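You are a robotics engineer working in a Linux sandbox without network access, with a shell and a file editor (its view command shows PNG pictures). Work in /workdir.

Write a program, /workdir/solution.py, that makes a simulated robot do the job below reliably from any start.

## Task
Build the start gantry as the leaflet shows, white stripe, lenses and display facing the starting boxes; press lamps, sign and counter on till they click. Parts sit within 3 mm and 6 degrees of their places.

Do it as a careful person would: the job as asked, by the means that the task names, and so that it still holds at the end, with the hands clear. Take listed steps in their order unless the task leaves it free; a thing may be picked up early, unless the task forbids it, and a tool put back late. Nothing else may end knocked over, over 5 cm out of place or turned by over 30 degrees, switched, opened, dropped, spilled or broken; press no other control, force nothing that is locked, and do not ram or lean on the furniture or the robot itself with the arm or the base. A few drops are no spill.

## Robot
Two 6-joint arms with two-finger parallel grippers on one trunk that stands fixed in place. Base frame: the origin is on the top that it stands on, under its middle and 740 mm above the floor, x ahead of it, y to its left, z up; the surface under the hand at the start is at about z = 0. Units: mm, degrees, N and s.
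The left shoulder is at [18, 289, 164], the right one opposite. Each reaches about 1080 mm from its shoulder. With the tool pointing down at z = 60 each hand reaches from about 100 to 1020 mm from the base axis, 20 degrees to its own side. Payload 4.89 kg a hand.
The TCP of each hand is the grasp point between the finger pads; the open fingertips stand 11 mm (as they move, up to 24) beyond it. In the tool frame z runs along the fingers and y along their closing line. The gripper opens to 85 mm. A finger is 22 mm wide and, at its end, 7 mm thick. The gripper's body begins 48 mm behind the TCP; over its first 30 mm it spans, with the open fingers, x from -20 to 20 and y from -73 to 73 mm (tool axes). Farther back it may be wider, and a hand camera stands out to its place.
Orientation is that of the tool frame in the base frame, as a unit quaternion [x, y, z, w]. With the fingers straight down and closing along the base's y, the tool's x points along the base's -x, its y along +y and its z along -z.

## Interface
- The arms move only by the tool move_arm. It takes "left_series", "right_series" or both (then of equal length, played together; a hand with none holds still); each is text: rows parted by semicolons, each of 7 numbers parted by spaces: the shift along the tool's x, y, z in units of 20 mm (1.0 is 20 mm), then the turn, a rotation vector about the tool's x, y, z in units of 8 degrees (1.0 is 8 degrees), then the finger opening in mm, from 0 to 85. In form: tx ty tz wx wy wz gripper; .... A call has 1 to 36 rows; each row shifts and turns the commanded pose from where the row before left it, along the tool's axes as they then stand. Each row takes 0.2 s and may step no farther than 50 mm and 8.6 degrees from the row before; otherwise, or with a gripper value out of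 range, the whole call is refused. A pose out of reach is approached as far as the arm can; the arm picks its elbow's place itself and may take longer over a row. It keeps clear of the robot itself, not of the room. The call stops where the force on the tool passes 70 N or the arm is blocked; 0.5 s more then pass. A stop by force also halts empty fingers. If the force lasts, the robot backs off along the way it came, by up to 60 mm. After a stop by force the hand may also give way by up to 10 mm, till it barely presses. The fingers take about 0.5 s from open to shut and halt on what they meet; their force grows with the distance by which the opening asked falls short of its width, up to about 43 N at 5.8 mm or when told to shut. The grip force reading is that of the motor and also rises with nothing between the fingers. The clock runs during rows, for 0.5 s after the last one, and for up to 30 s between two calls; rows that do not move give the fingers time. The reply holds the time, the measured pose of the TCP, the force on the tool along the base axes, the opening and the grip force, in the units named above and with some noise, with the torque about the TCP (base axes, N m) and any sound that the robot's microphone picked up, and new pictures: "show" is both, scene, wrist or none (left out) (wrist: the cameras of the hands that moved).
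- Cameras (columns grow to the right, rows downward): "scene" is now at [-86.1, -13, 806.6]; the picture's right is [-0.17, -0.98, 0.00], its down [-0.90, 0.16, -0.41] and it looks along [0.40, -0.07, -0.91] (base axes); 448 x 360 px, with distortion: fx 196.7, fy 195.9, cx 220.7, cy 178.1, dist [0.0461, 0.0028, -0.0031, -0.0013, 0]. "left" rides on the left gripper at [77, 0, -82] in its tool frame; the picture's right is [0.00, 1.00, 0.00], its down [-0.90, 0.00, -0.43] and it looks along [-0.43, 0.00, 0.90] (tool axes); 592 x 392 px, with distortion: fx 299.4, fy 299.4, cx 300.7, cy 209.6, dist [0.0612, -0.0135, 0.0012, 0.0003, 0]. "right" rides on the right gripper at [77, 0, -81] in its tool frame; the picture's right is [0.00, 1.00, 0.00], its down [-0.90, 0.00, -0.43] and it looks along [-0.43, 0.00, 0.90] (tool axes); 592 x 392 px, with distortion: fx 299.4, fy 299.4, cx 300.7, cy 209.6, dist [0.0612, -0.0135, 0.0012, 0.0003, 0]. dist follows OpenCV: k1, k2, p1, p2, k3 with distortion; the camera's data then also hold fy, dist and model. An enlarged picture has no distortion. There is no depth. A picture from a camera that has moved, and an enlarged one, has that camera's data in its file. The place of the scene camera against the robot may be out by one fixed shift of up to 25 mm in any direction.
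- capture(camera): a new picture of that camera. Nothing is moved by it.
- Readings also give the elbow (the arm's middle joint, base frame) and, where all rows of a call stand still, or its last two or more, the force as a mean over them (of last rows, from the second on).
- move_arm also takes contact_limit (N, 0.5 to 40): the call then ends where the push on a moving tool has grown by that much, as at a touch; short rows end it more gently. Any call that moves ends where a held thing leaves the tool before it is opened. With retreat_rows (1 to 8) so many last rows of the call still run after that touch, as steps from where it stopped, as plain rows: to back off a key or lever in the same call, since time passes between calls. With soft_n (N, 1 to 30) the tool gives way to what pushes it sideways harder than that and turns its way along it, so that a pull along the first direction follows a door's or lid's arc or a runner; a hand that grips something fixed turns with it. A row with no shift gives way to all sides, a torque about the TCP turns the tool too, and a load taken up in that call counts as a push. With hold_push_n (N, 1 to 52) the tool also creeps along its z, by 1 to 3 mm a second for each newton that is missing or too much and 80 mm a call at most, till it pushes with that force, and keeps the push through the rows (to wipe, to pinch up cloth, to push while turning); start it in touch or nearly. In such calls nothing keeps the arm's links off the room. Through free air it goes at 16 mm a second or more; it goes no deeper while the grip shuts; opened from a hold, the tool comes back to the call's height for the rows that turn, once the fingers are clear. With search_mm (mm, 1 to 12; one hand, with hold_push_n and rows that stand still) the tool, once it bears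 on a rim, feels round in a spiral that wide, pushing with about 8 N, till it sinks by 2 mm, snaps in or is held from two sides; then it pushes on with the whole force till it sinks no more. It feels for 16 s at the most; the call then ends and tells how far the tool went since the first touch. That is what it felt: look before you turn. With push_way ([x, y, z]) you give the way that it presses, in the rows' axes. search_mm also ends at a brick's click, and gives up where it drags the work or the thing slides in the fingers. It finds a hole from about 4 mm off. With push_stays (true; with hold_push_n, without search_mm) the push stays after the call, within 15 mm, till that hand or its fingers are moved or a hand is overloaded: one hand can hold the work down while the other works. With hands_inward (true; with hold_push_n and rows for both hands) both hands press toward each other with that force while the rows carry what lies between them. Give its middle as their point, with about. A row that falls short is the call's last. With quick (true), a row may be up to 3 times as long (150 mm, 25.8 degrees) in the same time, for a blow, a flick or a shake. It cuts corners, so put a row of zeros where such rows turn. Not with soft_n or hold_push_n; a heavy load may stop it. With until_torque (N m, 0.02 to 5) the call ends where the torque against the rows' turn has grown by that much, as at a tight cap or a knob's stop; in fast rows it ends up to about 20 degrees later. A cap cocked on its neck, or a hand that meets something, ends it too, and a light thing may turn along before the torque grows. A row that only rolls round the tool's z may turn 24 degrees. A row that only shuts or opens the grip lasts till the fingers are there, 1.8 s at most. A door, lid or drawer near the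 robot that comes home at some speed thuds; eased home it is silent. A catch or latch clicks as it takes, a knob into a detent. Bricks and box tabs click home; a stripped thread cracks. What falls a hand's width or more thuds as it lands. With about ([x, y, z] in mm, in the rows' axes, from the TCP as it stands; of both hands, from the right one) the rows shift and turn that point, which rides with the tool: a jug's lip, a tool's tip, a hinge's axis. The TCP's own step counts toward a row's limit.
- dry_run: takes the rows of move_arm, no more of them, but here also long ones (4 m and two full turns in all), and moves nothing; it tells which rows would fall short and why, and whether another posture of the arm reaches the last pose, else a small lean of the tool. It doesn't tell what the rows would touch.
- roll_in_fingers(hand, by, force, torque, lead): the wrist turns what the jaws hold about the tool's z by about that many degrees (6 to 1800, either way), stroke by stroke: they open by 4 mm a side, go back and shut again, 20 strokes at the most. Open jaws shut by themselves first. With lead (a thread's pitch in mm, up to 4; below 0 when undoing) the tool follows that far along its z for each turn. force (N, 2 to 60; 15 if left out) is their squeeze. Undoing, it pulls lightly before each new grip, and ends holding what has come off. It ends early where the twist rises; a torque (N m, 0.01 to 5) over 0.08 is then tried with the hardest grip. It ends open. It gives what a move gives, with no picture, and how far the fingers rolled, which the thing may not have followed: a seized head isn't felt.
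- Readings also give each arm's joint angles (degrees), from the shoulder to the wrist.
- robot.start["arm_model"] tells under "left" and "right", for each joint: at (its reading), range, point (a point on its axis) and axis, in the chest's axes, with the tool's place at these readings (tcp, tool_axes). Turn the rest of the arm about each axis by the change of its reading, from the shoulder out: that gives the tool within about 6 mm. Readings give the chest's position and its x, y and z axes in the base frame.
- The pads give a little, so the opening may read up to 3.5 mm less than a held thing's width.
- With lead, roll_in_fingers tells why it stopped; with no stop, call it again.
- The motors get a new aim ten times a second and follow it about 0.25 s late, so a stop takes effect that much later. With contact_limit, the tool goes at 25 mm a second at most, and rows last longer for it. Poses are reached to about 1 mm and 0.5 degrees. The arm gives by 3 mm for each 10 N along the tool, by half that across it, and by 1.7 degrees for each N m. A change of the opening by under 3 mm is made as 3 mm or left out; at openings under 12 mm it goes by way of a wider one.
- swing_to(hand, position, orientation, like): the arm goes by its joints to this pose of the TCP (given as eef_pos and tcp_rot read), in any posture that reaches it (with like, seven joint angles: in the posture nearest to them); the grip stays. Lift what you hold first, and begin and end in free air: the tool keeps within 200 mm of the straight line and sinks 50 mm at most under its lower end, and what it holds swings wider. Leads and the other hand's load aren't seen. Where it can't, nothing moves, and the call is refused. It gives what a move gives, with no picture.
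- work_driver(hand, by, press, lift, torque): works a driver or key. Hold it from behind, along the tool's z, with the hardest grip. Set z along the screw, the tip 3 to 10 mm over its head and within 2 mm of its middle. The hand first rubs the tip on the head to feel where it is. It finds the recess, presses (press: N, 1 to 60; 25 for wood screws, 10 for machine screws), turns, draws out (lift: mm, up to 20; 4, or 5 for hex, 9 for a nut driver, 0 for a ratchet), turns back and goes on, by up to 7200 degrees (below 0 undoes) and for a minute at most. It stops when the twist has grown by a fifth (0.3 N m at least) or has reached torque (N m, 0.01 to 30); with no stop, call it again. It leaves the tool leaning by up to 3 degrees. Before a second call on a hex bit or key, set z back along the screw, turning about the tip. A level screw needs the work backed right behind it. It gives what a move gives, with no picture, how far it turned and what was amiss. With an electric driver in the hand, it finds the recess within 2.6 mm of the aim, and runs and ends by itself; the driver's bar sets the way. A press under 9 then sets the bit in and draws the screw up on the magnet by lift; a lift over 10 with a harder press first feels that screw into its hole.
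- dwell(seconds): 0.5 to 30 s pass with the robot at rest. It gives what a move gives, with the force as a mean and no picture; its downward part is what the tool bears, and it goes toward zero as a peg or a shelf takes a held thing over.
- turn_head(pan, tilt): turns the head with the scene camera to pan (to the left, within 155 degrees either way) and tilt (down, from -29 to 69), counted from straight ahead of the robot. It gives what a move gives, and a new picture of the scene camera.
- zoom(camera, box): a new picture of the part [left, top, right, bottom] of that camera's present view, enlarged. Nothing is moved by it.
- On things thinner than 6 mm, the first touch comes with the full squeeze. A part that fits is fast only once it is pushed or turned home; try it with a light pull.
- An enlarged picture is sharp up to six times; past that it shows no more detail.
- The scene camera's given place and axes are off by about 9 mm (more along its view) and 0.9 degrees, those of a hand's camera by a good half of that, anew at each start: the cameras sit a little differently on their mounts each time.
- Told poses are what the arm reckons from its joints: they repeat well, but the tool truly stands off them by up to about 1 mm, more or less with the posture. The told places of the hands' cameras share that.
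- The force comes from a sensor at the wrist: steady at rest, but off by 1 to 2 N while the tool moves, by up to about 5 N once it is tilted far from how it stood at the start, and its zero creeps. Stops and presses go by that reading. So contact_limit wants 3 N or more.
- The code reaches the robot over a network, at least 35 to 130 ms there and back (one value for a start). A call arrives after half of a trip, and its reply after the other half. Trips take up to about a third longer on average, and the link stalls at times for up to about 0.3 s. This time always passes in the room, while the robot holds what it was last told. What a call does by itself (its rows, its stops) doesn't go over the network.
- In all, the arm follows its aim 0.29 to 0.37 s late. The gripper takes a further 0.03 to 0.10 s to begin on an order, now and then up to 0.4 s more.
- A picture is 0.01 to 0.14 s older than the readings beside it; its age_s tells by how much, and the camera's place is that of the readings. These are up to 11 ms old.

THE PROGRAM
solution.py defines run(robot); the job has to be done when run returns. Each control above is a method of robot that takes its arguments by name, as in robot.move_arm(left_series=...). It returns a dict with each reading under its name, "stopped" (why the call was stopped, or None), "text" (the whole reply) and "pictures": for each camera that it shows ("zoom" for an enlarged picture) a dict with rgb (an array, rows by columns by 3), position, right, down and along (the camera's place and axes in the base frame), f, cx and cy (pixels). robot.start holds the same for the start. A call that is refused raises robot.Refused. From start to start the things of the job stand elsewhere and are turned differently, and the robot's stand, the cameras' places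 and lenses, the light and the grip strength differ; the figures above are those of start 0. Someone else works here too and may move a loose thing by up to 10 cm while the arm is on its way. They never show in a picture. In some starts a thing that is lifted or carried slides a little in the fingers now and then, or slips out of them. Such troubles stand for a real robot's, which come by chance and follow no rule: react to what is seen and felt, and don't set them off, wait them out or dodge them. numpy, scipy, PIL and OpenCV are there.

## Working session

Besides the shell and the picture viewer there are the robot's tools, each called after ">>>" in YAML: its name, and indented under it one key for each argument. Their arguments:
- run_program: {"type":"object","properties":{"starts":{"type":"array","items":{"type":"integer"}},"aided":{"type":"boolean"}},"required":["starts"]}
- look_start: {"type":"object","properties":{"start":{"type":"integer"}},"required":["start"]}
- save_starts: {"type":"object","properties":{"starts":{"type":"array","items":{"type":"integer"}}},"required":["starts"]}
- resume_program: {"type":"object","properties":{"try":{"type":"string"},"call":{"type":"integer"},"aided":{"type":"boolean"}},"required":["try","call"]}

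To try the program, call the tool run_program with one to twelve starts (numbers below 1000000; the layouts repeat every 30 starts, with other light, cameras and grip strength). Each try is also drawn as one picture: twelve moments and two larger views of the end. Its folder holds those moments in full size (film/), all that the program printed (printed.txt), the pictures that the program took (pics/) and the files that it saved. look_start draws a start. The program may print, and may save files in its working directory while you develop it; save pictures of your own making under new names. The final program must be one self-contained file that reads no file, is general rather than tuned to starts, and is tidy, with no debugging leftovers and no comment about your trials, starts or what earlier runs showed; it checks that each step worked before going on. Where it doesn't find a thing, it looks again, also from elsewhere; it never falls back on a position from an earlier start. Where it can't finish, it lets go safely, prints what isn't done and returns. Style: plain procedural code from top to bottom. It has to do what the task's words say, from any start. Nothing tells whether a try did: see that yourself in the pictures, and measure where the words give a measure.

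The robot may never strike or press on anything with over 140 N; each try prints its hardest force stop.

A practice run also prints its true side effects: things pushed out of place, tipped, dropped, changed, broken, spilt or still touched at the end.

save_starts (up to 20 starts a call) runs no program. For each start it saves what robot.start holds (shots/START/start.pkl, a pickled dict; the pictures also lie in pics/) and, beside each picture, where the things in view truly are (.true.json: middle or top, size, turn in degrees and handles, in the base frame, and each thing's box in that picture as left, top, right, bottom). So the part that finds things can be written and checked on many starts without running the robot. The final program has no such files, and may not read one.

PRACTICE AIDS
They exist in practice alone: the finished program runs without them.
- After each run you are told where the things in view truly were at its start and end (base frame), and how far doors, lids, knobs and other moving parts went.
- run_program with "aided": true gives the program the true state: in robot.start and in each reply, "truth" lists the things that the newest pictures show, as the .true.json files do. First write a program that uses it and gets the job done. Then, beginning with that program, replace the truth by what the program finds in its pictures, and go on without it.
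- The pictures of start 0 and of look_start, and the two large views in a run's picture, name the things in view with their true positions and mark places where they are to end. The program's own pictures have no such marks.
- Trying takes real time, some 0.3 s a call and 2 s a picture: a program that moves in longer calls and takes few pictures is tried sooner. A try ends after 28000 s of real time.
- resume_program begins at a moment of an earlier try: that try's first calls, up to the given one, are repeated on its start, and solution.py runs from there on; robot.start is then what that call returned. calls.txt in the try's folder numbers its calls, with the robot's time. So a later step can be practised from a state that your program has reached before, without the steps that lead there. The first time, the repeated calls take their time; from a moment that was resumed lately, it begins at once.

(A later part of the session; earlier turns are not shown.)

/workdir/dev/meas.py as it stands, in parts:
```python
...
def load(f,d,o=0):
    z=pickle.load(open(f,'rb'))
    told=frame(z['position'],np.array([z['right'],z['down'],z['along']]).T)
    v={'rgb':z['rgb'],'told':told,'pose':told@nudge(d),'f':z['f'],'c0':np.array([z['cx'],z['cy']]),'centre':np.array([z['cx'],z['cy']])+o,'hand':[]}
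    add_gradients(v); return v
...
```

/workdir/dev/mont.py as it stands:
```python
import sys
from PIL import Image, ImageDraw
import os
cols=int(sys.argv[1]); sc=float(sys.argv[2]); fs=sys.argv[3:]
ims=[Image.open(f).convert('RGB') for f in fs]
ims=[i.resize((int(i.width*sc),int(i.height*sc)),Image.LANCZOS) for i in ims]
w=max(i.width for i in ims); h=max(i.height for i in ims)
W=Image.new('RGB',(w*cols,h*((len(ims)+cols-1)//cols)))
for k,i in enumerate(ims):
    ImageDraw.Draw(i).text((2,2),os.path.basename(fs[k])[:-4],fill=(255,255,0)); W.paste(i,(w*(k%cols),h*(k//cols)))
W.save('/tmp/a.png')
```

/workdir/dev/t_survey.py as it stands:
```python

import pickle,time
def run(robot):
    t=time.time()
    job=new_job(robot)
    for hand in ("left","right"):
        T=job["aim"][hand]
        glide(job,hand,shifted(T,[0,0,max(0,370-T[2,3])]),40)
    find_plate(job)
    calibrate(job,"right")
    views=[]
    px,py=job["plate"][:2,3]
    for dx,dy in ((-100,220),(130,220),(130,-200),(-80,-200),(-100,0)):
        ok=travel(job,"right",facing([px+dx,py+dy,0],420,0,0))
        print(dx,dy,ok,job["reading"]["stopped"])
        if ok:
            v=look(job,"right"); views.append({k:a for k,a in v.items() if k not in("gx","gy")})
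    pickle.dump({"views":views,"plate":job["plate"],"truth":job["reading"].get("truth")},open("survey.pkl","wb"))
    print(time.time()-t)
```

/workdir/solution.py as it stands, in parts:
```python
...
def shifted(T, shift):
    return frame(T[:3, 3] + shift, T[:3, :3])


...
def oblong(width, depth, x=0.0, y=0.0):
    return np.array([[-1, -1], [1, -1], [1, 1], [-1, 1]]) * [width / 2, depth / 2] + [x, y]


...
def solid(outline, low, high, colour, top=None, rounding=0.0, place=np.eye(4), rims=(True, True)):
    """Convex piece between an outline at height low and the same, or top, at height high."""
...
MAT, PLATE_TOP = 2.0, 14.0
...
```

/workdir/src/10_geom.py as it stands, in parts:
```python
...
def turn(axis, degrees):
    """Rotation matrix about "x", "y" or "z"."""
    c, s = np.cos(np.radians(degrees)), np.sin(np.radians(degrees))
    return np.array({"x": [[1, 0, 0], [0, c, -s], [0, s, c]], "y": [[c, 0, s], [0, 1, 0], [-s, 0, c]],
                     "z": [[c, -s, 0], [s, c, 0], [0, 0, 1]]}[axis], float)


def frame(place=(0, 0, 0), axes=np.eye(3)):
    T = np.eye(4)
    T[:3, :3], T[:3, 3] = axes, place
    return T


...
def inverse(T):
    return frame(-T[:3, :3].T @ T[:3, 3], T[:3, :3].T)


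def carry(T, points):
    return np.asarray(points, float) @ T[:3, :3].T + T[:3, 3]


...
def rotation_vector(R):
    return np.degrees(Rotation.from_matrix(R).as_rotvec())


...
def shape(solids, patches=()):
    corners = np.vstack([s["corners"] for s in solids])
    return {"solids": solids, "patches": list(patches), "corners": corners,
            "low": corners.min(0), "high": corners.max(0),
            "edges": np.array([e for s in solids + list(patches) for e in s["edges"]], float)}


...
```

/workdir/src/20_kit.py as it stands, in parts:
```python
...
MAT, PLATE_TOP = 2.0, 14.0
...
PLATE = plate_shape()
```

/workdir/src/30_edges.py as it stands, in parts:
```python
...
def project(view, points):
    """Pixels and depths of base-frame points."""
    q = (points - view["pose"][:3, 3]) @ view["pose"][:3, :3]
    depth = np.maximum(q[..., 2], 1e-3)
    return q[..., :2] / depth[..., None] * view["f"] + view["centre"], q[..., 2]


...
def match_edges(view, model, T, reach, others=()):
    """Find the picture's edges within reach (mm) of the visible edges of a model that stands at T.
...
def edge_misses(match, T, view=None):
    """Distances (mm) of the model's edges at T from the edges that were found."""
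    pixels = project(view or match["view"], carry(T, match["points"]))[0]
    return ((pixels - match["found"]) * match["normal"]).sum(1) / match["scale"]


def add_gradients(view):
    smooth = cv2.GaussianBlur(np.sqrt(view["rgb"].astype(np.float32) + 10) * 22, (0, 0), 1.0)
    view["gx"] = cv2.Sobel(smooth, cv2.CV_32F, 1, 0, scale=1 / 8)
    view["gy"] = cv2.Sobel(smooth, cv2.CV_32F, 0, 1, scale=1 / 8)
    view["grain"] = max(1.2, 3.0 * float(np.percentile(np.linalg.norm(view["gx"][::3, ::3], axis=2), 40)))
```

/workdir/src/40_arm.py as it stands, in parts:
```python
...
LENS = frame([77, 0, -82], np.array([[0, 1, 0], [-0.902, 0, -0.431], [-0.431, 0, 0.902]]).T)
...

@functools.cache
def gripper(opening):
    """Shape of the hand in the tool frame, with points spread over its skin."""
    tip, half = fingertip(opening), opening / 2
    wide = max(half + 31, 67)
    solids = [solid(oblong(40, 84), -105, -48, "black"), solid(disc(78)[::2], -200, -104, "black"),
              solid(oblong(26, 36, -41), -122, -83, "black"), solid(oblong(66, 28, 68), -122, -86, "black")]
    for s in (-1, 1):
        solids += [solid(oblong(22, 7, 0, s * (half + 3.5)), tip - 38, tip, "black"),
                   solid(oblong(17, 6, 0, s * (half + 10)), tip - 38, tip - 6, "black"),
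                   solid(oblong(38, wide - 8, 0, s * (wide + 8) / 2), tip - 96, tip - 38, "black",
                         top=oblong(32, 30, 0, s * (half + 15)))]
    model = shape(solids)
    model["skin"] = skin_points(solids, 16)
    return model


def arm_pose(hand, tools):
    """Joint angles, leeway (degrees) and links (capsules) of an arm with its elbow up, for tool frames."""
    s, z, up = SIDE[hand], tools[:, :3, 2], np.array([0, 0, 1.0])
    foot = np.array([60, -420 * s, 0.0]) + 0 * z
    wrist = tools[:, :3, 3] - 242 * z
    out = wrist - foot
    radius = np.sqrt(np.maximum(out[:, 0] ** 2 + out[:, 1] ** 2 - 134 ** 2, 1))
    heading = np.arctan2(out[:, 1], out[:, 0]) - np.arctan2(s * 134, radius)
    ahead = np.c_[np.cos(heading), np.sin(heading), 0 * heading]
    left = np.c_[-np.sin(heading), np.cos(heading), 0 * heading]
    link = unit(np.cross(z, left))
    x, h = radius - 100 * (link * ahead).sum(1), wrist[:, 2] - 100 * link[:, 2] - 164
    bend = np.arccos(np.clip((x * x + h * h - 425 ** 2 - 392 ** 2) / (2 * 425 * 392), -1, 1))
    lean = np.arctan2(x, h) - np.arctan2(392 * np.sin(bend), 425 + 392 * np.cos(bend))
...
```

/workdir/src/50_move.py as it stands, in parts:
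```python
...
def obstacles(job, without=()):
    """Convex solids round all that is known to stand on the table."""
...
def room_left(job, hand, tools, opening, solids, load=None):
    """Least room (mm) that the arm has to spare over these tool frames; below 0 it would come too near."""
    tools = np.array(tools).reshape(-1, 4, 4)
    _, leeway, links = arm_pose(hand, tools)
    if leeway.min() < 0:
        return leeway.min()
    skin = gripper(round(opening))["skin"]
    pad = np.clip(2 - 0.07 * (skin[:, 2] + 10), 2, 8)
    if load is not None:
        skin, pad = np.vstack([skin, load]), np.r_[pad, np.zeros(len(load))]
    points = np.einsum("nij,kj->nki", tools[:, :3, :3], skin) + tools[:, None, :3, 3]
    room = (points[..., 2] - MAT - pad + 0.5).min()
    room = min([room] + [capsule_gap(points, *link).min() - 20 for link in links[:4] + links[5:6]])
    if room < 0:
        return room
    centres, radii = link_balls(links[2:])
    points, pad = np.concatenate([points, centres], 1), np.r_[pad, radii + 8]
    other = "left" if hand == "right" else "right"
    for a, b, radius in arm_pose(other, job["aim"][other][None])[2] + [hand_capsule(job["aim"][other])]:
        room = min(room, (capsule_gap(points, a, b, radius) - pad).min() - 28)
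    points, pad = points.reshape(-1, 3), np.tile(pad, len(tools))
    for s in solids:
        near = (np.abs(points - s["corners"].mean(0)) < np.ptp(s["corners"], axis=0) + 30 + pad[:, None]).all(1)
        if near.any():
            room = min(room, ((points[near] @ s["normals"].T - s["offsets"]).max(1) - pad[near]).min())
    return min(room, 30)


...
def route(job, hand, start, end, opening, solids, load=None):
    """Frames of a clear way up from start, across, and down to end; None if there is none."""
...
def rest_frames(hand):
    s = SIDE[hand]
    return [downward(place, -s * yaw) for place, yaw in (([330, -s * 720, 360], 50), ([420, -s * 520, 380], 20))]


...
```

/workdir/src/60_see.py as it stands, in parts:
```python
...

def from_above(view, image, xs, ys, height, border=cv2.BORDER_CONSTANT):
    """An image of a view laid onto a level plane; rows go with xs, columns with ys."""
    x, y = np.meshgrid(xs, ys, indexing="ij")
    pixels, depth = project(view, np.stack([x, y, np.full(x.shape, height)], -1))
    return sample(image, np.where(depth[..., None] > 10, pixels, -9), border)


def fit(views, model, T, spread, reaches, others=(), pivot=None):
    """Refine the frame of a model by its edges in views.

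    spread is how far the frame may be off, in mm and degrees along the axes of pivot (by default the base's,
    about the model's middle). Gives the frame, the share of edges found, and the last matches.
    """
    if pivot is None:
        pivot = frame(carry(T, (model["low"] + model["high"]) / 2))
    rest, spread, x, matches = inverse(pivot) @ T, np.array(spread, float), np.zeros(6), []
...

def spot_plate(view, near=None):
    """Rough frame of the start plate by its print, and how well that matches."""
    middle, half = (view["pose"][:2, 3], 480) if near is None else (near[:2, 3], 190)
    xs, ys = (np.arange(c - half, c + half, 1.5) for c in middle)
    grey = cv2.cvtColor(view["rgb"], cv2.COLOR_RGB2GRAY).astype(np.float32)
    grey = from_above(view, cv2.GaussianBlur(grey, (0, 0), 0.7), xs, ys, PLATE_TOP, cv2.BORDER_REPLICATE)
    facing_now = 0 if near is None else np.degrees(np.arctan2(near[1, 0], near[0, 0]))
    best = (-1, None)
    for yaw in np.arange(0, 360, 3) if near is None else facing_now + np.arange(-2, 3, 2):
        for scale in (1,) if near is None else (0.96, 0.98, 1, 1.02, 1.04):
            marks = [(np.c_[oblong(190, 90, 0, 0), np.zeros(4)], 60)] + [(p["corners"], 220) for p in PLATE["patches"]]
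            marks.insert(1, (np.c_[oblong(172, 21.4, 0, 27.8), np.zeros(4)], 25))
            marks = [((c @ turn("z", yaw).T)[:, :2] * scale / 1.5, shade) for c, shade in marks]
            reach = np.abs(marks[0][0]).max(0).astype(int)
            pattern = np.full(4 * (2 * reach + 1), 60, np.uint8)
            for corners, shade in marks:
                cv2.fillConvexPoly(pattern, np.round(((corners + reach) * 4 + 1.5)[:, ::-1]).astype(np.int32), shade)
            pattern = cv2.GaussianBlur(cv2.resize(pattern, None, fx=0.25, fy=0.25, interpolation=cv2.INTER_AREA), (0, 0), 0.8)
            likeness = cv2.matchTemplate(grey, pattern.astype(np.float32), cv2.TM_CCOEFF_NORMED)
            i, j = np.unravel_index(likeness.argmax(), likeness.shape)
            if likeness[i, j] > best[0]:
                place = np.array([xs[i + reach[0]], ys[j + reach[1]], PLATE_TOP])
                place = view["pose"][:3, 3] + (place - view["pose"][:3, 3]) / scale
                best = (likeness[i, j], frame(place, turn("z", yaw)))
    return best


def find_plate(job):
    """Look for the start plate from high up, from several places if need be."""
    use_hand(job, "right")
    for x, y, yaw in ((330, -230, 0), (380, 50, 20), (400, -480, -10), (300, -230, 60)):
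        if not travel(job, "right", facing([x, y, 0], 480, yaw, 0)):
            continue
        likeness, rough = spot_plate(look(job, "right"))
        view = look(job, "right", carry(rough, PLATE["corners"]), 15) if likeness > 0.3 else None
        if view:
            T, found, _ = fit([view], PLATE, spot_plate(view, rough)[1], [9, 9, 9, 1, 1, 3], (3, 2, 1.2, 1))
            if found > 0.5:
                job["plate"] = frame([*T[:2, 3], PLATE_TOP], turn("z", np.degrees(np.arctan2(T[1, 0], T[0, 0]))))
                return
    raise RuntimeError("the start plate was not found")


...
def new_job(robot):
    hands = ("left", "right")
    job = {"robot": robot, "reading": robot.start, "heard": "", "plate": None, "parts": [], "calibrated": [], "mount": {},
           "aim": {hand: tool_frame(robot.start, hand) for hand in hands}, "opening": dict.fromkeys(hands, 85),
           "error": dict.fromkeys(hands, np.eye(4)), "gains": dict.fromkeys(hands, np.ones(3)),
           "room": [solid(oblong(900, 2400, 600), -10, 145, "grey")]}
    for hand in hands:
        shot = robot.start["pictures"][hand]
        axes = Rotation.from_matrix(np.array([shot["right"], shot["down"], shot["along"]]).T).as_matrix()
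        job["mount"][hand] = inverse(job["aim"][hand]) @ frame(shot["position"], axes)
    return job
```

View /workdir/start0/pics/000_scene.png

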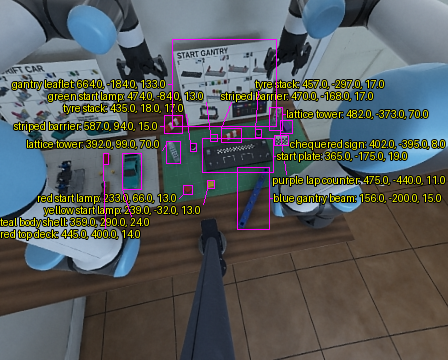

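```bash
cd /workdir; python3 - <<'E'
import pickle,glob,json
for n in range(20):
    s=pickle.load(open(f'shots/{n}/start.pkl','rb'))
    th={}
    for f in glob.glob(f'shots/{n}/pics/*.true.json'):
        for t in json.load(open(f))['things']: th[(t['name'],tuple(t['centre']))]=t
    print(n,s['left_eef_pos'],s['right_eef_pos'],len(th))
    if n<3:
        for t in th.values(): print('   ',t['name'],t['centre'],t['size'],t['yaw'],t['tilt'])
print(s.keys())
E
ls runs/007_start0 runs/007_start0/film; cat runs/007_start0/printed.txt | head -50
```

```text
0 [547.5, 124.6, 271.6] [514.9, -353.0, 272.8] 16
    striped barrier [587.0, 94.0, 15.0] [20.0, 100.0, 30.0] -142.0 0
    tyre stack [435.0, 18.0, 17.0] [26.0, 26.0, 30.0] -164.0 0
    lattice tower [392.0, 99.0, 70.0] [24.0, 24.0, 136.0] -69.0 0
    striped barrier [470.0, -168.0, 17.0] [20.0, 100.0, 30.0] 19.0 0
    tyre stack [457.0, -297.0, 17.0] [26.0, 26.0, 30.0] 177.0 0
    lattice tower [482.0, -373.0, 70.0] [24.0, 24.0, 136.0] -118.0 0
    blue gantry beam [156.0, -200.0, 15.0] [280.0, 24.0, 27.0] -37.0 1
    red start lamp [233.0, 66.0, 13.0] [24.0, 22.0, 27.0] -54.0 90
    yellow start lamp [239.0, -32.0, 13.0] [24.0, 22.0, 27.0] -4.0 90
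    green start lamp [474.0, -84.0, 13.0] [24.0, 22.0, 27.0] -170.0 90
    chequered sign [402.0, -395.0, 8.0] [54.0, 16.0, 45.0] -96.0 101
    purple lap counter [475.0, -440.0, 11.0] [54.0, 18.0, 32.0] -170.0 90
    gantry leaflet [664.0, -184.0, 133.0] [420.0, 193.0, 265.0] -91.0 0
    teal body shell [359.0, 290.0, 24.0] [62.0, 156.0, 44.0] -93.0 0
    start plate [365.0, -175.0, 19.0] [300.0, 120.0, 34.0] -90.0 0
    red top deck [445.0, 400.0, 14.0] [16.0, 56.0, 2.0] -90.0 0
1 [561.1, 2.7, 322.4] [555.2, -470.4, 335.2] 13
    striped barrier [398.0, 191.0, 17.0] [20.0, 100.0, 30.0] -30.0 0
    tyre stack [473.0, -128.0, 17.0] [26.0, 26.0, 30.0] -2.0 0
    lattice tower [455.0, 100.0, 70.0] [24.0, 24.0, 136.0] -55.0 0
    striped barrier [559.0, -460.0, 16.0] [20.0, 100.0, 30.0] -149.0 2
    tyre stack [312.0, -404.0, 17.0] [26.0, 26.0, 30.0] 67.0 0
    lattice tower [449.0, -450.0, 70.0] [24.0, 24.0, 136.0] -102.0 0
    blue gantry beam [153.0, -221.0, 15.0] [280.0, 24.0, 27.0] -61.0 1
    red start lamp [481.0, -30.0, 13.0] [24.0, 22.0, 27.0] -160.0 90
    yellow start lamp [315.0, 121.0, 13.0] [24.0, 22.0, 27.0] -63.0 90
    green start lamp [349.0, 37.0, 13.0] [24.0, 22.0, 27.0] 90.0 90
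    purple lap counter [479.0, -312.0, 11.0] [54.0, 18.0, 32.0] -100.0 90
    gantry leaflet [664.0, -175.0, 133.0] [420.0, 193.0, 265.0] -90.0 0
    start plate [365.0, -175.0, 19.0] [300.0, 120.0, 34.0] -90.0 0
2 [560.6, -26.3, 322.6] [208.6, -790.1, 306.4] 15
    striped barrier [509.0, 74.0, 17.0] [20.0, 100.0, 30.0] 87.0 0
    tyre stack [376.0, -3.0, 17.0] [26.0, 26.0, 30.0] 80.0 0
    lattice tower [505.0, -102.0, 70.0] [24.0, 24.0, 136.0] -78.0 0
    striped barrier [508.0, -238.0, 17.0] [20.0, 100.0, 30.0] -32.0 0
    tyre stack [253.0, -477.0, 17.0] [26.0, 26.0, 30.0] -121.0 0
    lattice tower [379.0, -475.0, 70.0] [24.0, 24.0, 136.0] -119.0 0
    blue gantry beam [202.0, -80.0, 16.0] [280.0, 24.0, 27.0] 178.0 0
    red start lamp [256.0, 2.0, 13.0] [24.0, 22.0, 27.0] 121.0 90
    yellow start lamp [142.0, -297.0, 11.0] [24.0, 22.0, 27.0] -145.0 90
    green start lamp [236.0, -219.0, 13.0] [24.0, 22.0, 27.0] -62.0 90
    chequered sign [233.0, -395.0, 8.0] [54.0, 16.0, 45.0] -27.0 101
    purple lap counter [182.0, -543.0, 11.0] [54.0, 18.0, 32.0] -105.0 94
    gantry leaflet [665.0, -268.0, 133.0] [420.0, 193.0, 265.0] -90.0 0
    teal body shell [359.0, 190.0, 24.0] [62.0, 156.0, 44.0] -93.0 0
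    start plate [365.0, -275.0, 19.0] [300.0, 120.0, 34.0] -90.0 0
3 [643.3, 76.5, 268.8] [581.8, -534.7, 285.9] 12
4 [471.3, -53.5, 249.9] [297.0, -771.1, 267.1] 16
5 [560.9, -3.7, 330.6] [398.6, -595.9, 294.3] 13
6 [560.8, -4.3, 308.5] [470.1, -592.0, 332.1] 12
7 [559.2, 41.3, 309.0] [471.9, -413.4, 265.8] 15
8 [556.5, 68.8, 245.7] [528.6, -376.9, 267.7] 15
9 [474.2, -33.8, 280.6] [381.5, -456.2, 329.0] 16
10 [474.2, -10.9, 287.0] [454.9, -388.3, 283.2] 15
11 [558.3, 53.0, 275.2] [582.9, -499.3, 335.8] 15
12 [558.3, -57.4, 309.0] [477.5, -578.6, 290.4] 14
13 [560.5, -24.9, 320.4] [424.8, -503.9, 293.6] 13
14 [540.0, 150.7, 274.1] [565.5, -400.0, 251.3] 16
15 [558.0, 59.7, 340.0] [485.3, -353.0, 265.9] 14
16 [474.6, -10.7, 256.6] [208.0, -918.9, 297.0] 16
17 [550.6, 109.9, 269.5] [599.9, -448.9, 261.3] 16
18 [535.0, 170.0, 341.1] [572.7, -381.8, 293.9] 13
19 [558.7, 44.9, 326.1] [618.9, -490.5, 276.5] 13
dict_keys(['stopped', 'text', 'time_s', 'left_eef_pos', 'left_tcp_rot', 'left_ft_force', 'left_moment', 'left_grip_width', 'left_grasp_force', 'left_joint angles', 'left_elbow', 'right_eef_pos', 'right_tcp_rot', 'right_ft_force', 'right_moment', 'right_grip_width', 'right_grasp_force', 'right_joint angles', 'right_elbow', 'chest position', 'chest axes', 'head pan, tilt', 'pictures', 'arm_model'])
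runs/007_start0:
calls.txt
film
film.png
inhand0.pkl
inhand0.png
pics
printed.txt
solution.py

runs/007_start0/film:
00_0s.png
01_11s.png
02_17s.png
03_29s.png
04_41s.png
05_46s.png
06_61s.png
07_66s.png
08_80s.png
09_92s.png
10_98s.png
11_108s.png
left at [450.5 350.1 299.5] err [ 0.5  0.1 -0.5] [-0.11  0.11  0.  ] F [-0.4, -0.6, 0.9] w 85.3 0.0 1.9
right at [ 400.  -200.6  200.4] err [ 0.  -0.6  0.4] [-0.23  0.11  0.  ] F [0.5, 0.5, 0.5] w 85.3 0.1 3.7
[399.9, -200.5, 200.5] [0.0, 1.0, 0.0, 0.0]
[399.9, -200.5, 200.4] [0.0, 1.0, 0.0, 0.0]
[399.9, -200.5, 200.4] [0.0, 1.0, 0.0, 0.0]
[399.9, -200.5, 200.4] [0.0, 1.0, 0.0, 0.0]
[399.9, -200.5, 200.4] [0.0, 1.0, 0.0, 0.0]
dwell [399.9, -200.5, 200.4] [0.0, 1.0, 0.0, 0.0] [0.3, 0.3, 0.7]
dwell [399.9, -200.5, 200.4] [0.0, 1.0, 0.0, 0.0] [0.4, 0.5, 0.7]
dwell [399.9, -200.5, 200.4] [0.0, 1.0, 0.0, 0.0] [0.5, 0.3, 0.6]
[399.9, -200.5, 200.4] [0.0, 1.0, 0.0, 0.0]
[399.9, -200.5, 200.4] [0.0, 1.0, 0.0, 0.0]
[398.8, -200.2, 200.3] [0.0, 1.0, 0.0, 0.0]
[398.8, -200.2, 200.3] [0.0, 1.0, 0.0, 0.0]
[398.8, -200.2, 200.3] [0.0, 1.0, 0.0, 0.0]
barrier
right at [ 469.8 -167.9   81.5] err [-0.8 -0.2  0. ] [0.13 0.19 0.05] F [0.4, -0.6, 0.4] w 28.0 0.0 20.2
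   TEXT ["right joints allow a turn about the tool's z of: [80.0, -260.0]"] ['stopped', 'text', "right joints allow a turn about the tool's z of", 'truth', 'pictures']
right at [ 470.7 -167.2   41.5] err [0.1 0.5 0. ] [-0.23 -0.12  0.05] F [0.5, 0.1, 0.6] w 28.0 0.2 21.8
   TEXT ["right joints allow a turn about the tool's z of: [80.0, -260.0]"] ['stopped', 'text', "right joints allow a turn about the tool's z of", 'truth', 'pictures']
right at [ 470.7 -167.2   41.5] err [0.1 0.5 0. ] [-0.23 -0.12  0.05] F [0.6, -0.1, 0.7] w 12.0 42.7 23.4
   TEXT ["right joints allow a turn about the tool's z of: [80.0, -260.0]"] ['stopped', 'text', "right joints allow a turn about the tool's z of", 'truth', 'pictures']
right at [ 469.6 -168.5  190.1] err [-1.  -0.8  0.1] [0.2  0.28 0.05] F [0.5, -0.3, -0.7] w 12.0 42.9 25.4
   TEXT ["right joints allow a turn about the tool's z of: [80.0, -260.0]"] ['stopped', 'text', "right joints allow a turn about the tool's z of", 'truth', 'pictures']
right at [ 364.9 -272.    66.7] err [-0.5  1.  -0.8] [ 0.23 -0.11 -0.11] F [-0.1, 0.3, 0.0] w 12.0 42.6 29.0
   TEXT ["right joints allow a turn about the tool's z of: [170.0, -170.0]"] ['stopped', 'text', "right joints allow a turn about the tool's z of", 'truth', 'pictures']
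right at [ 365.6 -273.2   67. ] err [ 0.2 -0.2  0.5] [ 0.23 -0.11 -0.11] F [0.8, 0.3, 0.2] w 12.0 42.6 30.0
   TEXT ["right joints allow a turn about the tool's z of: [170.0, -170.0]"] ['stopped', 'text', "right joints allow a turn about the tool's z of", 'truth', 'pictures']
STOP stopped in row 5 (right hand): the force on the tool changed by as much as was asked; the commanded pose now lies on the row's line, as far along as the tool got
right at [ 365.1 -273.3   58.5] err [-0.3 -0.3  9. ] [ 0.11 -0.11 -0.11] F [-0.7, -0.1, -0.7] w 12.0 42.5 31.6
   TEXT ["right joints allow a turn about the tool's z of: [170.0, -170.0]", "stopped in row 5 (right hand): the force on the tool changed by as much as was asked; the commanded pose now lies on the row's line, as far along as the tool got"] ['stopped', 'text', "right joints allow a turn about the tool's z of", 'stopped in row 5 (right hand)', 'truth', 'pictures']
   above seat 5.00428337716189
right at [ 365.9 -273.3   58.7] err [0.8 0.  0.2] [-0.11  0.57  0.  ] F [0.6, -0.1, -0.3] w 23.7 0.1 32.8
   TEXT ["right joints allow a turn about the tool's z of: [170.0, -170.0]"] ['stopped', 'text', "right joints allow a turn about the tool's z of", 'truth', 'pictures']
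right at [ 365.2 -272.8  190.1] err [0.1 0.5 0.1] [ 0.11 -0.11 -0.  ] F [0.3, 0.2, 0.4] w 23.7 0.0 34.8
   TEXT ["right joints allow a turn about the tool's z of: [170.0, -170.0]"] ['stopped', 'text', "right joints allow a turn about the tool's z of", 'truth', 'pictures']
[('striped barrier', [587.0, 94.0, 15.0], -142.0, 0), ('striped barrier', [365.0, -273.0, 29.0], 90.0, 0), ('start plate', [365.0, -175.0, 19.0], -90.0, 0)]
tyre
right at [434.6  17.1  77.4] err [-1.   -0.4  -0.58] [ 0.   -0.34  0.34] F [0.3, 0.1, 0.6] w 41.6 0.1 38.1
   TEXT ["right joints allow a turn about the tool's z of: [140.0, -210.0]"] ['stopped', 'text', "right joints allow a turn about the tool's z of", 'truth', 'pictures']
right at [435.8  17.7  37.3] err [ 0.2   0.2  -0.68] [-0.11  0.23 -0.11] F [-0.1, -0.1, -0.3] w 41.6 0.1 39.7
   TEXT ["right joints allow a turn about the tool's z of: [130.0, -210.0]"] ['stopped', 'text', "right joints allow a turn about the tool's z of", 'truth', 'pictures']
right at [435.4  17.6  38. ] err [-0.2   0.1   0.02] [-0.11  0.23 -0.11] F [0.3, 0.1, 0.0] w 26.0 42.9 40.6
   TEXT ["right joints allow a turn about the tool's z of: [140.0, -210.0]"] ['stopped', 'text', "right joints allow a turn about the tool's z of", 'truth', 'pictures']
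right at [436.7  17.  190.1] err [ 1.1 -0.5  0.1] [ 0.11 -0.11 -0.11] F [-0.3, -0.2, -0.9] w 26.0 42.7 42.8
   TEXT ["right joints allow a turn about the tool's z of: [140.0, -210.0]"] ['stopped', 'text', "right joints allow a turn about the tool's z of", 'truth', 'pictures']
right at [331.  -47.1  76. ] err [ 0.1  -0.1   0.02] [-0.11  0.    0.46] F [-0.2, -0.3, 0.3] w 26.0 42.8 45.4
   TEXT ["right joints allow a turn about the tool's z of: [130.0, -210.0]"] ['stopped', 'text', "right joints allow a turn about the tool's z of", 'truth', 'pictures']
right at [331.1 -47.1  74.9] err [ 0.2  -0.1  -0.08] [-0.11  0.   -0.11] F [-0.1, -0.5, 0.3] w 26.0 42.9 46.4
   TEXT ["right joints allow a turn about the tool's z of: [130.0, -210.0]"] ['stopped', 'text', "right joints allow a turn about the tool's z of", 'truth', 'pictures']
```

```bash
cd /workdir; python3 - <<'E'
import re
p='src/50_move.py'; s=open(p).read()
s=s.replace('room = (points[..., 2] - MAT - pad + 0.5).min()','room = (points[..., 2] - job["floor"] - pad + 0.5).min()')
open(p,'w').write(s)
p='src/60_see.py'; s=open(p).read()
s=s.replace('"room": [solid(oblong(900, 2400, 600), -10, 145, "grey")]}','"room": [], "floor": 150.0}')
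open(p,'w').write(s)
E
cat > dev/build.sh <<'E'
#!/bin/sh
cd /workdir; cat src/[1-8]*.py ${1:-src/90_run.py} > solution.py; python3 -m py_compile solution.py
E
chmod +x dev/build.sh; dev/build.sh dev/t_survey.py
cat > /tmp/t.py <<'E'
import pickle,time,sys
sys.path.insert(0,'/workdir')
from solution import *
class R: pass
for n in range(20):
    r=R(); r.start=pickle.load(open(f'/workdir/shots/{n}/start.pkl','rb'))
    job=new_job(r)
    out=[]
    for hand in ("left","right"):
        T=job["aim"][hand]; job["aim"][hand]=shifted(T,[0,0,max(0,370-T[2,3])])
    t=time.time()
    for hand in ("left","right"):
        for T in rest_frames(hand):
            f=route(job,hand,job["aim"][hand],T,85,obstacles(job)); out.append(None if f is None else len(f))
    print(n,out,round(time.time()-t,2))
E
python3 /tmp/t.py
```

```text
0 [24, 18, 15, 10] 0.09
1 [33, 23, 14, 8] 0.11
2 [33, 23, 15, 15] 0.11
3 [30, 20, 14, 9] 0.1
4 [34, 24, 13, 13] 0.1
5 [33, 23, 12, 9] 0.1
6 [33, 23, 12, 8] 0.1
7 [29, 21, 14, 7] 0.09
8 [27, 19, 15, 9] 0.09
9 [30, 24, 12, 7] 0.09
10 [30, 23, 14, 8] 0.09
11 [29, 21, 14, 9] 0.09
12 [34, 26, 12, 8] 0.1
13 [33, 23, 12, 7] 0.09
14 [23, 16, 16, 10] 0.08
15 [27, 21, 15, 9] 0.09
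16 [30, 23, 15, 17] 0.1
17 [27, 18, 16, 10] 0.09
18 [23, 16, 17, 10] 0.08
19 [29, 21, 16, 10] 0.09
```

>>> run_program:
  starts: [0,1,2,4]
  aided: true

```text
start 0: the program crashed; ended at 31 s after 15 calls; force stops 0; side effects: none; picture: runs/009_start0/film.png
truly, at the start (base frame, mm): striped barrier middle [587.0, 94.0, 15.0], turned -142.0 degrees; tyre stack middle [435.0, 18.0, 17.0], turned -164.0 degrees; lattice tower middle [392.0, 99.0, 70.0], turned -69.0 degrees; striped barrier middle [470.0, -168.0, 17.0], turned 19.0 degrees; tyre stack middle [457.0, -297.0, 17.0], turned 177.0 degrees; lattice tower middle [482.0, -373.0, 70.0], turned -118.0 degrees; blue gantry beam middle [156.0, -200.0, 15.0], turned -37.0 degrees; red start lamp middle [233.0, 66.0, 13.0], turned -54.0 degrees; yellow start lamp middle [239.0, -32.0, 13.0], turned -4.0 degrees; green start lamp middle [474.0, -84.0, 13.0], turned -170.0 degrees; chequered sign middle [402.0, -395.0, 8.0], turned -96.0 degrees; purple lap counter middle [475.0, -440.0, 11.0], turned -170.0 degrees; gantry leaflet middle [664.0, -184.0, 133.0], turned -91.0 degrees; teal body shell middle [359.0, 290.0, 24.0], turned -93.0 degrees; start plate middle [365.0, -175.0, 19.0], turned -90.0 degrees; red top deck middle [445.0, 400.0, 14.0], turned -90.0 degrees
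truly, at the end (base frame, mm): striped barrier middle [587.0, 94.0, 15.0], turned -142.0 degrees; tyre stack middle [435.0, 18.0, 17.0], turned -164.0 degrees; lattice tower middle [392.0, 99.0, 70.0], turned -69.0 degrees; striped barrier middle [470.0, -168.0, 17.0], turned 19.0 degrees; tyre stack middle [457.0, -297.0, 17.0], turned 177.0 degrees; lattice tower middle [482.0, -373.0, 70.0], turned -118.0 degrees; blue gantry beam middle [156.0, -200.0, 15.0], turned -37.0 degrees; red start lamp middle [233.0, 66.0, 13.0], turned -54.0 degrees; yellow start lamp middle [239.0, -32.0, 13.0], turned -4.0 degrees; green start lamp middle [474.0, -84.0, 13.0], turned -170.0 degrees; chequered sign middle [402.0, -395.0, 8.0], turned -96.0 degrees; purple lap counter middle [475.0, -440.0, 11.0], turned -170.0 degrees; white-spoked kit wheel middle [313.0, 650.0, 19.0], turned 0.0 degrees; yellow battery middle [315.0, 740.0, 8.0], turned -94.0 degrees; white-spoked kit wheel middle [269.0, 650.0, 19.0], turned 0.0 degrees; wheel rack middle [290.0, 650.0, 7.0], turned -90.0 degrees
Traceback (most recent call last):
  File "solution.py", line 744, in run
    find_plate(job)
    ~~~~~~~~~~^^^^^
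  File "solution.py", line 685, in find_plate
    raise RuntimeError("the start plate was not found")
RuntimeError: the start plate was not found

start 1: the program crashed; ended at 32 s after 15 calls; force stops 0; side effects: none; picture: runs/009_start1/film.png
truly, at the start (base frame, mm): striped barrier middle [398.0, 191.0, 17.0], turned -30.0 degrees; tyre stack middle [473.0, -128.0, 17.0], turned -2.0 degrees; lattice tower middle [455.0, 100.0, 70.0], turned -55.0 degrees; striped barrier middle [559.0, -460.0, 16.0], turned -149.0 degrees; tyre stack middle [312.0, -404.0, 17.0], turned 67.0 degrees; lattice tower middle [449.0, -450.0, 70.0], turned -102.0 degrees; blue gantry beam middle [153.0, -221.0, 15.0], turned -61.0 degrees; red start lamp middle [481.0, -30.0, 13.0], turned -160.0 degrees; yellow start lamp middle [315.0, 121.0, 13.0], turned -63.0 degrees; green start lamp middle [349.0, 37.0, 13.0], turned 90.0 degrees; purple lap counter middle [479.0, -312.0, 11.0], turned -100.0 degrees; gantry leaflet middle [664.0, -175.0, 133.0], turned -90.0 degrees; start plate middle [365.0, -175.0, 19.0], turned -90.0 degrees
truly, at the end (base frame, mm): striped barrier middle [398.0, 191.0, 17.0], turned -30.0 degrees; tyre stack middle [473.0, -128.0, 17.0], turned -2.0 degrees; lattice tower middle [455.0, 100.0, 70.0], turned -55.0 degrees; striped barrier middle [559.0, -460.0, 16.0], turned -149.0 degrees; tyre stack middle [312.0, -404.0, 17.0], turned 67.0 degrees; lattice tower middle [449.0, -450.0, 70.0], turned -102.0 degrees; blue gantry beam middle [153.0, -221.0, 15.0], turned -61.0 degrees; red start lamp middle [481.0, -30.0, 13.0], turned -160.0 degrees; yellow start lamp middle [315.0, 121.0, 13.0], turned -63.0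 degrees; green start lamp middle [349.0, 37.0, 13.0], turned 90.0 degrees; chequered sign middle [240.0, -415.0, 8.0], turned -129.0 degrees; purple lap counter middle [479.0, -312.0, 11.0], turned -100.0 degrees; yellow battery middle [315.0, 740.0, 8.0], turned -94.0 degrees; white-spoked kit wheel middle [268.0, 650.0, 19.0], turned 0.0 degrees; wheel rack middle [290.0, 650.0, 7.0], turned -90.0 degrees; start plate middle [365.0, -175.0, 19.0], turned -90.0 degrees
Traceback (most recent call last):
  File "solution.py", line 744, in run
    find_plate(job)
    ~~~~~~~~~~^^^^^
  File "solution.py", line 685, in find_plate
    raise RuntimeError("the start plate was not found")
RuntimeError: the start plate was not found

start 2: the program crashed; ended at 33 s after 15 calls; force stops 0; side effects: none; picture: runs/009_start2/film.png
truly, at the start (base frame, mm): striped barrier middle [509.0, 74.0, 17.0], turned 87.0 degrees; tyre stack middle [376.0, -3.0, 17.0], turned 80.0 degrees; lattice tower middle [505.0, -102.0, 70.0], turned -78.0 degrees; striped barrier middle [508.0, -238.0, 17.0], turned -32.0 degrees; tyre stack middle [253.0, -477.0, 17.0], turned -121.0 degrees; lattice tower middle [379.0, -475.0, 70.0], turned -119.0 degrees; blue gantry beam middle [202.0, -80.0, 16.0], turned 178.0 degrees; red start lamp middle [256.0, 2.0, 13.0], turned 121.0 degrees; yellow start lamp middle [142.0, -297.0, 11.0], turned -145.0 degrees; green start lamp middle [236.0, -219.0, 13.0], turned -62.0 degrees; chequered sign middle [233.0, -395.0, 8.0], turned -27.0 degrees; purple lap counter middle [182.0, -543.0, 11.0], turned -105.0 degrees; gantry leaflet middle [665.0, -268.0, 133.0], turned -90.0 degrees; teal body shell middle [359.0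, 190.0, 24.0], turned -93.0 degrees; start plate middle [365.0, -275.0, 19.0], turned -90.0 degrees
truly, at the end (base frame, mm): striped barrier middle [509.0, 74.0, 17.0], turned 87.0 degrees; tyre stack middle [376.0, -3.0, 17.0], turned 80.0 degrees; lattice tower middle [505.0, -102.0, 70.0], turned -78.0 degrees; striped barrier middle [508.0, -238.0, 17.0], turned -32.0 degrees; tyre stack middle [253.0, -477.0, 17.0], turned -121.0 degrees; lattice tower middle [379.0, -475.0, 70.0], turned -119.0 degrees; blue gantry beam middle [202.0, -80.0, 16.0], turned 178.0 degrees; red start lamp middle [256.0, 2.0, 13.0], turned 121.0 degrees; yellow start lamp middle [142.0, -297.0, 11.0], turned -145.0 degrees; green start lamp middle [236.0, -219.0, 13.0], turned -62.0 degrees; chequered sign middle [233.0, -395.0, 8.0], turned -27.0 degrees; purple lap counter middle [182.0, -543.0, 11.0], turned -105.0 degrees; start plate middle [365.0, -275.0, 19.0], turned -90.0 degrees; orange kit motor middle [455.0, 553.0, 10.0], turned -84.0 degrees; kit chassis middle [355.0, 425.0, 70.0], turned -90.0 degrees
Traceback (most recent call last):
  File "solution.py", line 744, in run
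    find_plate(job)
    ~~~~~~~~~~^^^^^
  File "solution.py", line 685, in find_plate
    raise RuntimeError("the start plate was not found")
RuntimeError: the start plate was not found

start 4: the program crashed; ended at 34 s after 15 calls; force stops 0; side effects: none; picture: runs/009_start4/film.png
truly, at the start (base frame, mm): striped barrier middle [100.0, -211.0, 15.0], turned -123.0 degrees; tyre stack middle [460.0, -213.0, 17.0], turned 167.0 degrees; lattice tower middle [442.0, 10.0, 70.0], turned -99.0 degrees; striped barrier middle [414.0, -511.0, 17.0], turned -178.0 degrees; tyre stack middle [497.0, -367.0, 17.0], turned 77.0 degrees; lattice tower middle [479.0, -573.0, 70.0], turned -68.0 degrees; blue gantry beam middle [272.0, -326.0, 16.0], turned -90.0 degrees; red start lamp middle [433.0, 107.0, 13.0], turned 46.0 degrees; yellow start lamp middle [230.0, -94.0, 13.0], turned -160.0 degrees; green start lamp middle [374.0, -21.0, 13.0], turned -4.0 degrees; chequered sign middle [147.0, -503.0, 6.0], turned 71.0 degrees; purple lap counter middle [509.0, -276.0, 11.0], turned 130.0 degrees; gantry leaflet middle [665.0, -288.0, 133.0], turned -90.0 degrees; start plate middle [365.0, -275.0, 19.0], turned -90.0 degrees; teal body shell middle [359.0, 190.0, 24.0], turned -93.0 degrees; red top deck middle [445.0, 300.0, 14.0], turned -90.0 degrees
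truly, at the end (base frame, mm): striped barrier middle [100.0, -211.0, 15.0], turned -123.0 degrees; tyre stack middle [460.0, -213.0, 17.0], turned 167.0 degrees; lattice tower middle [442.0, 10.0, 70.0], turned -99.0 degrees; striped barrier middle [414.0, -511.0, 17.0], turned -178.0 degrees; tyre stack middle [497.0, -367.0, 17.0], turned 77.0 degrees; lattice tower middle [479.0, -573.0, 70.0], turned -68.0 degrees; blue gantry beam middle [272.0, -326.0, 16.0], turned -90.0 degrees; red start lamp middle [433.0, 107.0, 13.0], turned 46.0 degrees; yellow start lamp middle [230.0, -94.0, 13.0], turned -160.0 degrees; green start lamp middle [374.0, -21.0, 13.0], turned -4.0 degrees; chequered sign middle [147.0, -503.0, 6.0], turned 71.0 degrees; purple lap counter middle [509.0, -276.0, 11.0], turned 130.0 degrees; start plate middle [365.0, -275.0, 19.0], turned -90.0 degrees; orange kit motor middle [455.0, 553.0, 10.0], turned -84.0 degrees; kit chassis middle [355.0, 425.0, 70.0], turned -90.0 degrees
Traceback (most recent call last):
  File "solution.py", line 744, in run
    find_plate(job)
    ~~~~~~~~~~^^^^^
  File "solution.py", line 685, in find_plate
    raise RuntimeError("the start plate was not found")
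RuntimeError: the start plate was not found
```

```bash
cd /workdir; ls runs/009_start0/pics runs/009_start4/pics; cat runs/009_start0/calls.txt | cut -c1-150; python3 dev/mont.py 3 0.75 $(ls runs/009_start0/pics/*.png | tail -n +4)
```

```text
runs/009_start0/pics:
000_left.json
000_left.png
000_right.json
000_right.png
000_scene.json
000_scene.png
006_right.json
006_right.png
007_zoom.json
007_zoom.png
010_right.json
010_right.png
011_zoom.json
011_zoom.png
014_right.json
014_right.png
015_zoom.json
015_zoom.png
018_right.json
018_right.png
019_zoom.json
019_zoom.png

runs/009_start4/pics:
000_left.json
000_left.png
000_right.json
000_right.png
000_scene.json
000_scene.png
006_right.json
006_right.png
007_zoom.json
007_zoom.png
010_right.json
010_right.png
011_zoom.json
011_zoom.png
014_right.json
014_right.png
015_zoom.json
015_zoom.png
018_right.json
018_right.png
019_zoom.json
019_zoom.png
1 1.4 s move_arm
2 2.7 s move_arm
3 8.6 s move_arm
4 11.4 s move_arm
5 11.5 s capture
6 12.8 s zoom
7 16.7 s move_arm
8 16.8 s capture
9 18.0 s zoom
10 23.7 s move_arm
11 23.8 s capture
12 25.0 s zoom
13 29.3 s move_arm
14 29.4 s capture
15 30.6 s zoom
```

View /tmp/a.png

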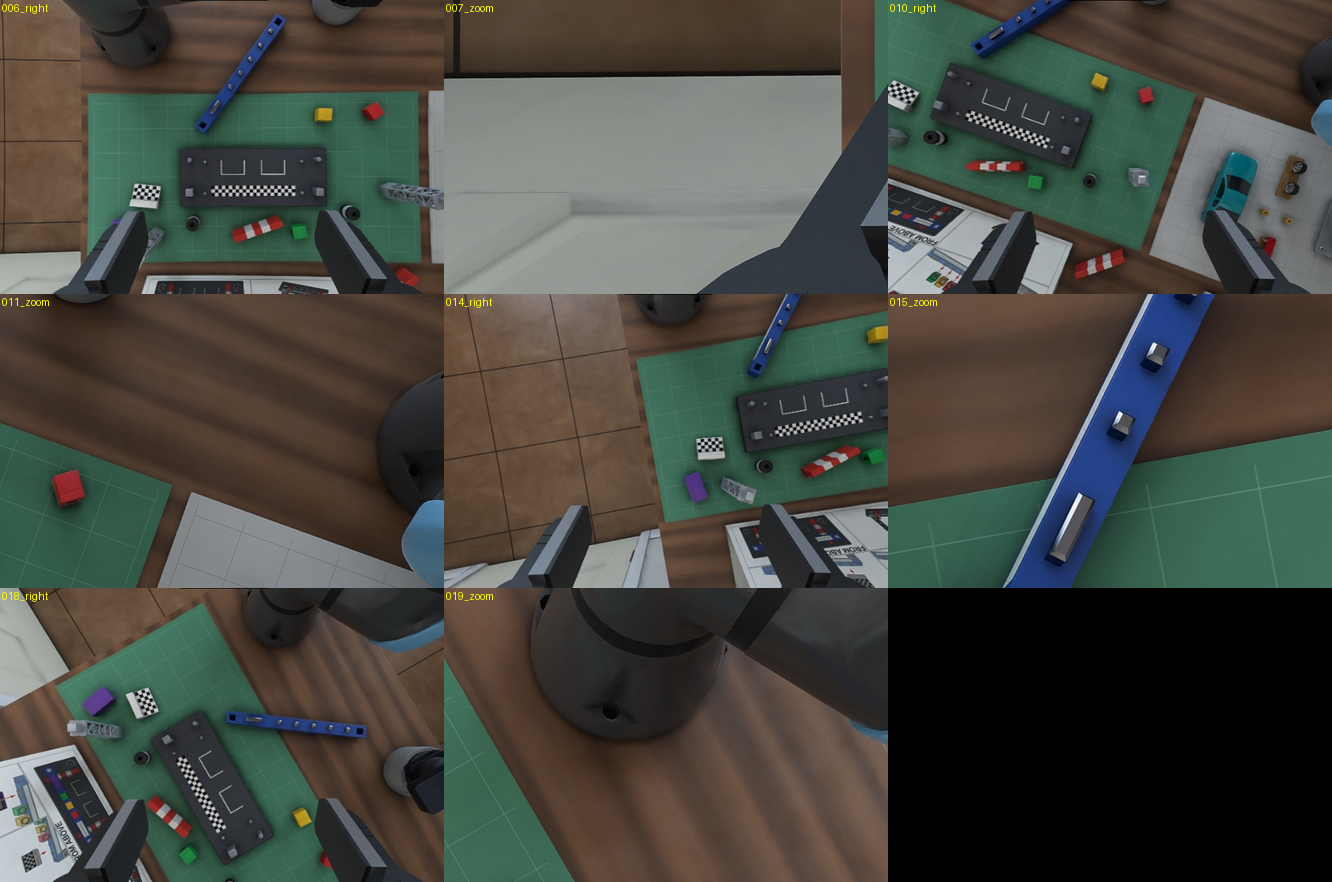

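```bash
cd /workdir; cat runs/009_start0/pics/006_right.json; echo; cat runs/009_start0/pics/007_zoom.json; echo
cat > dev/lib.py <<'E'
import glob,json,pickle,time,sys,os
for _f in sorted(glob.glob('/workdir/src/[1-8]*.py')): exec(compile(open(_f).read(),_f,'exec'))
from PIL import Image
np.set_printoptions(suppress=True,precision=2,linewidth=160)
def shot_of(png):
    j=json.load(open(png[:-4]+'.json')); j['rgb']=np.array(Image.open(png).convert('RGB')); return j
def sheet(ims,cols=2,name='/tmp/a.png'):
    h=max(i.shape[0] for i in ims); w=max(i.shape[1] for i in ims)
    ims=[np.pad(i,((0,h-i.shape[0]),(0,w-i.shape[1]),(0,0))) for i in ims]
    while len(ims)%cols: ims.append(ims[0]*0)
    Image.fromarray(np.vstack([np.hstack(ims[i:i+cols]) for i in range(0,len(ims),cols)])).save(name)
def draw(v,items,sc=1):
    im=cv2.resize(v['rgb'],None,fx=sc,fy=sc,interpolation=cv2.INTER_CUBIC)
    for m,T in items:
        k=match_edges(v,m,T,1)
        if k:
            ok=(k['weight']>0)&(np.abs(edge_misses(k,T))<max(.5,1.2/k['scale']))
            for u,w in zip(project(v,carry(T,k['points']))[0],ok):
                cv2.circle(im,tuple(np.round((u+.5)*sc-.5).astype(int).tolist()),1,(255,0,255) if w else (0,255,255),-1)
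    return im
E
```

```text
{"position": [330.4, -229.5, 478.9], "right": [0.0008, 1.0, -0.0022], "down": [1.0, -0.0008, -0.001], "along": [-0.001, -0.0022, -1.0], "f": 299.4, "cx": 300.7, "cy": 209.6, "fy": 299.4, "dist": [0.0612, -0.0135, 0.0012, 0.0003, 0], "model": "radial", "age_s": 0.021}
{"position": [330.4, -229.6, 478.8], "right": [0.0008, 1.0, -0.0023], "down": [1.0, -0.0008, -0.0008], "along": [-0.0008, -0.0023, -1.0], "f": 1619.0, "cx": 1542.8, "cy": -557.2, "age_s": 0.033}
```

```bash
cd /workdir; python3 - <<'E'
p='src/60_see.py'; s=open(p).read()
a=s.index('def from_above'); b=s.index('def fit(')
s=s[:a]+'''def on_plane(view, image, T, xs, ys):
    """An image of a view laid onto the xy plane of T; rows go with xs, columns with ys."""
    to_camera = inverse(view["pose"]) @ T
    lens = np.array([[view["f"], 0, view["centre"][0]], [0, view["f"], view["centre"][1]], [0, 0, 1]])
    grid = np.array([[0, xs[1] - xs[0], xs[0]], [ys[1] - ys[0], 0, ys[0]], [0, 0, 1]])
    return cv2.warpPerspective(image, lens @ to_camera[:3, [0, 1, 3]] @ grid, (len(ys), len(xs)),
                               flags=cv2.INTER_LINEAR | cv2.WARP_INVERSE_MAP)


'''+s[b:]
a=s.index('def spot_plate'); b=s.index('def find_plate')
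s=s[:a]+'''@functools.cache
def plate_print():
    """The middle of the plate from above, 1.5 mm to a pixel, with its mean taken off."""
    image = np.full((4 * 127, 4 * 61), 60, np.uint8)
    for outline, shade in [(oblong(172, 21.4, 0, 27.8), 25)] + [(p["corners"][:, :2], 220) for p in PLATE["patches"]]:
        cv2.fillConvexPoly(image, np.round((outline / 1.5 + [63, 30]) * 4 + 1.5).astype(np.int32)[:, ::-1], shade)
    image = cv2.GaussianBlur(cv2.resize(image, (61, 127), interpolation=cv2.INTER_AREA).astype(np.float32), (0, 0), 1.0)
    return (image - image.mean()) / np.linalg.norm(image - image.mean())


def spot_plate(view, near=None):
    """How well the print of the start plate matches in a view, and the plate's rough frame."""
    grey = cv2.GaussianBlur(cv2.cvtColor(view["rgb"], cv2.COLOR_RGB2GRAY).astype(np.float32), (0, 0), 0.7)
    eye, pattern, best = view["pose"][:3, 3], plate_print(), (-1, None)
    if near is None:
        steps, tries = np.arange(-450, 450, 1.5), [frame([*eye[:2], PLATE_TOP], turn("z", a)) for a in range(0, 360, 3)]
    else:
        steps, tries = np.arange(-150, 150, 1.5), [near @ frame([0, 0, z], turn("z", a))
                                                   for a in (-2, 0, 2) for z in (-12, -6, 0, 6, 12)]
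    for T in tries:
        flat = on_plane(view, grey, T, steps, steps)
        mean, square = (cv2.blur(a, (61, 127))[63:-63, 30:-30] for a in (flat, flat * flat))
        likeness = cv2.matchTemplate(flat, pattern, cv2.TM_CCORR) / np.sqrt(pattern.size * (square - mean ** 2 + 100))
        i, j = np.unravel_index(likeness.argmax(), likeness.shape)
        if likeness[i, j] > best[0]:
            best = (likeness[i, j], T @ frame([steps[i + 63], steps[j + 30], 0]))
    return best


'''+s[b:]
open(p,'w').write(s)
E
cat >> dev/lib.py <<'E'
def view_of(png,err=np.eye(4),gains=np.ones(3),opening=85):
    shot=shot_of(png); rgb=shot['rgb']
    if 'dist' in shot:
        matrix = np.array([[shot["f"], 0, shot["cx"] - 0.5], [0, shot.get("fy", shot["f"]), shot["cy"] - 0.5], [0, 0, 1]])
        even = np.array([[shot["f"], 0, shot["cx"] - 0.5], [0, shot["f"], shot["cy"] - 0.5], [0, 0, 1]])
        rgb = cv2.undistort(rgb, matrix, np.array(shot["dist"]), None, even)
    told=frame(shot["position"],Rotation.from_matrix(np.array([shot["right"], shot["down"], shot["along"]]).T).as_matrix())
    v={"rgb": rgb, "f": shot["f"], "centre": np.array([shot["cx"], shot["cy"]]) - 0.5, "told": told,"pose": told @ err,"tool": told @ inverse(LENS),"gains":gains}
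    v['hand']=[(gripper(opening),v['tool'])]; add_gradients(v); return v
E
cat > /tmp/t.py <<'E'
exec(open('/workdir/dev/lib.py').read())
for f in sorted(glob.glob('/workdir/runs/009_start*/pics/0[01][0468]_right.png')):
    if '000_' in f: continue
    v=view_of(f); t=time.time(); l,T=spot_plate(v); print(f[-25:],round(l,2),T[:3,3],rotation_vector(T[:3,:3])[2].round(),round(time.time()-t,1))
E
python3 /tmp/t.py
```

```text
start0/pics/006_right.png 0.91 [ 372.4 -174.    14. ] -90.0 1.5
start0/pics/010_right.png 0.9 [ 371.9 -173.3   14. ] -90.0 1.3
start0/pics/014_right.png 0.93 [ 370.3 -175.7   14. ] -90.0 1.2
start0/pics/018_right.png 0.92 [ 368.9 -169.3   14. ] -90.0 1.5
start1/pics/006_right.png 0.84 [ 362.6 -176.4   14. ] -90.0 1.4
start1/pics/010_right.png 0.89 [ 363.7 -171.5   14. ] -90.0 1.3
start1/pics/014_right.png 0.84 [ 362.4 -182.9   14. ] -90.0 1.3
start1/pics/018_right.png 0.82 [ 362.4 -176.7   14. ] -90.0 1.3
start2/pics/010_right.png 0.83 [ 368.8 -289.1   14. ] -90.0 1.1
start4/pics/006_right.png 0.94 [ 364.  -273.2   14. ] -90.0 1.2
start4/pics/010_right.png 0.94 [ 363.6 -274.    14. ] -90.0 1.2
start4/pics/014_right.png 0.92 [ 361.9 -271.2   14. ] -90.0 1.4
start4/pics/018_right.png 0.92 [ 361.9 -275.3   14. ] -90.0 1.4
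```

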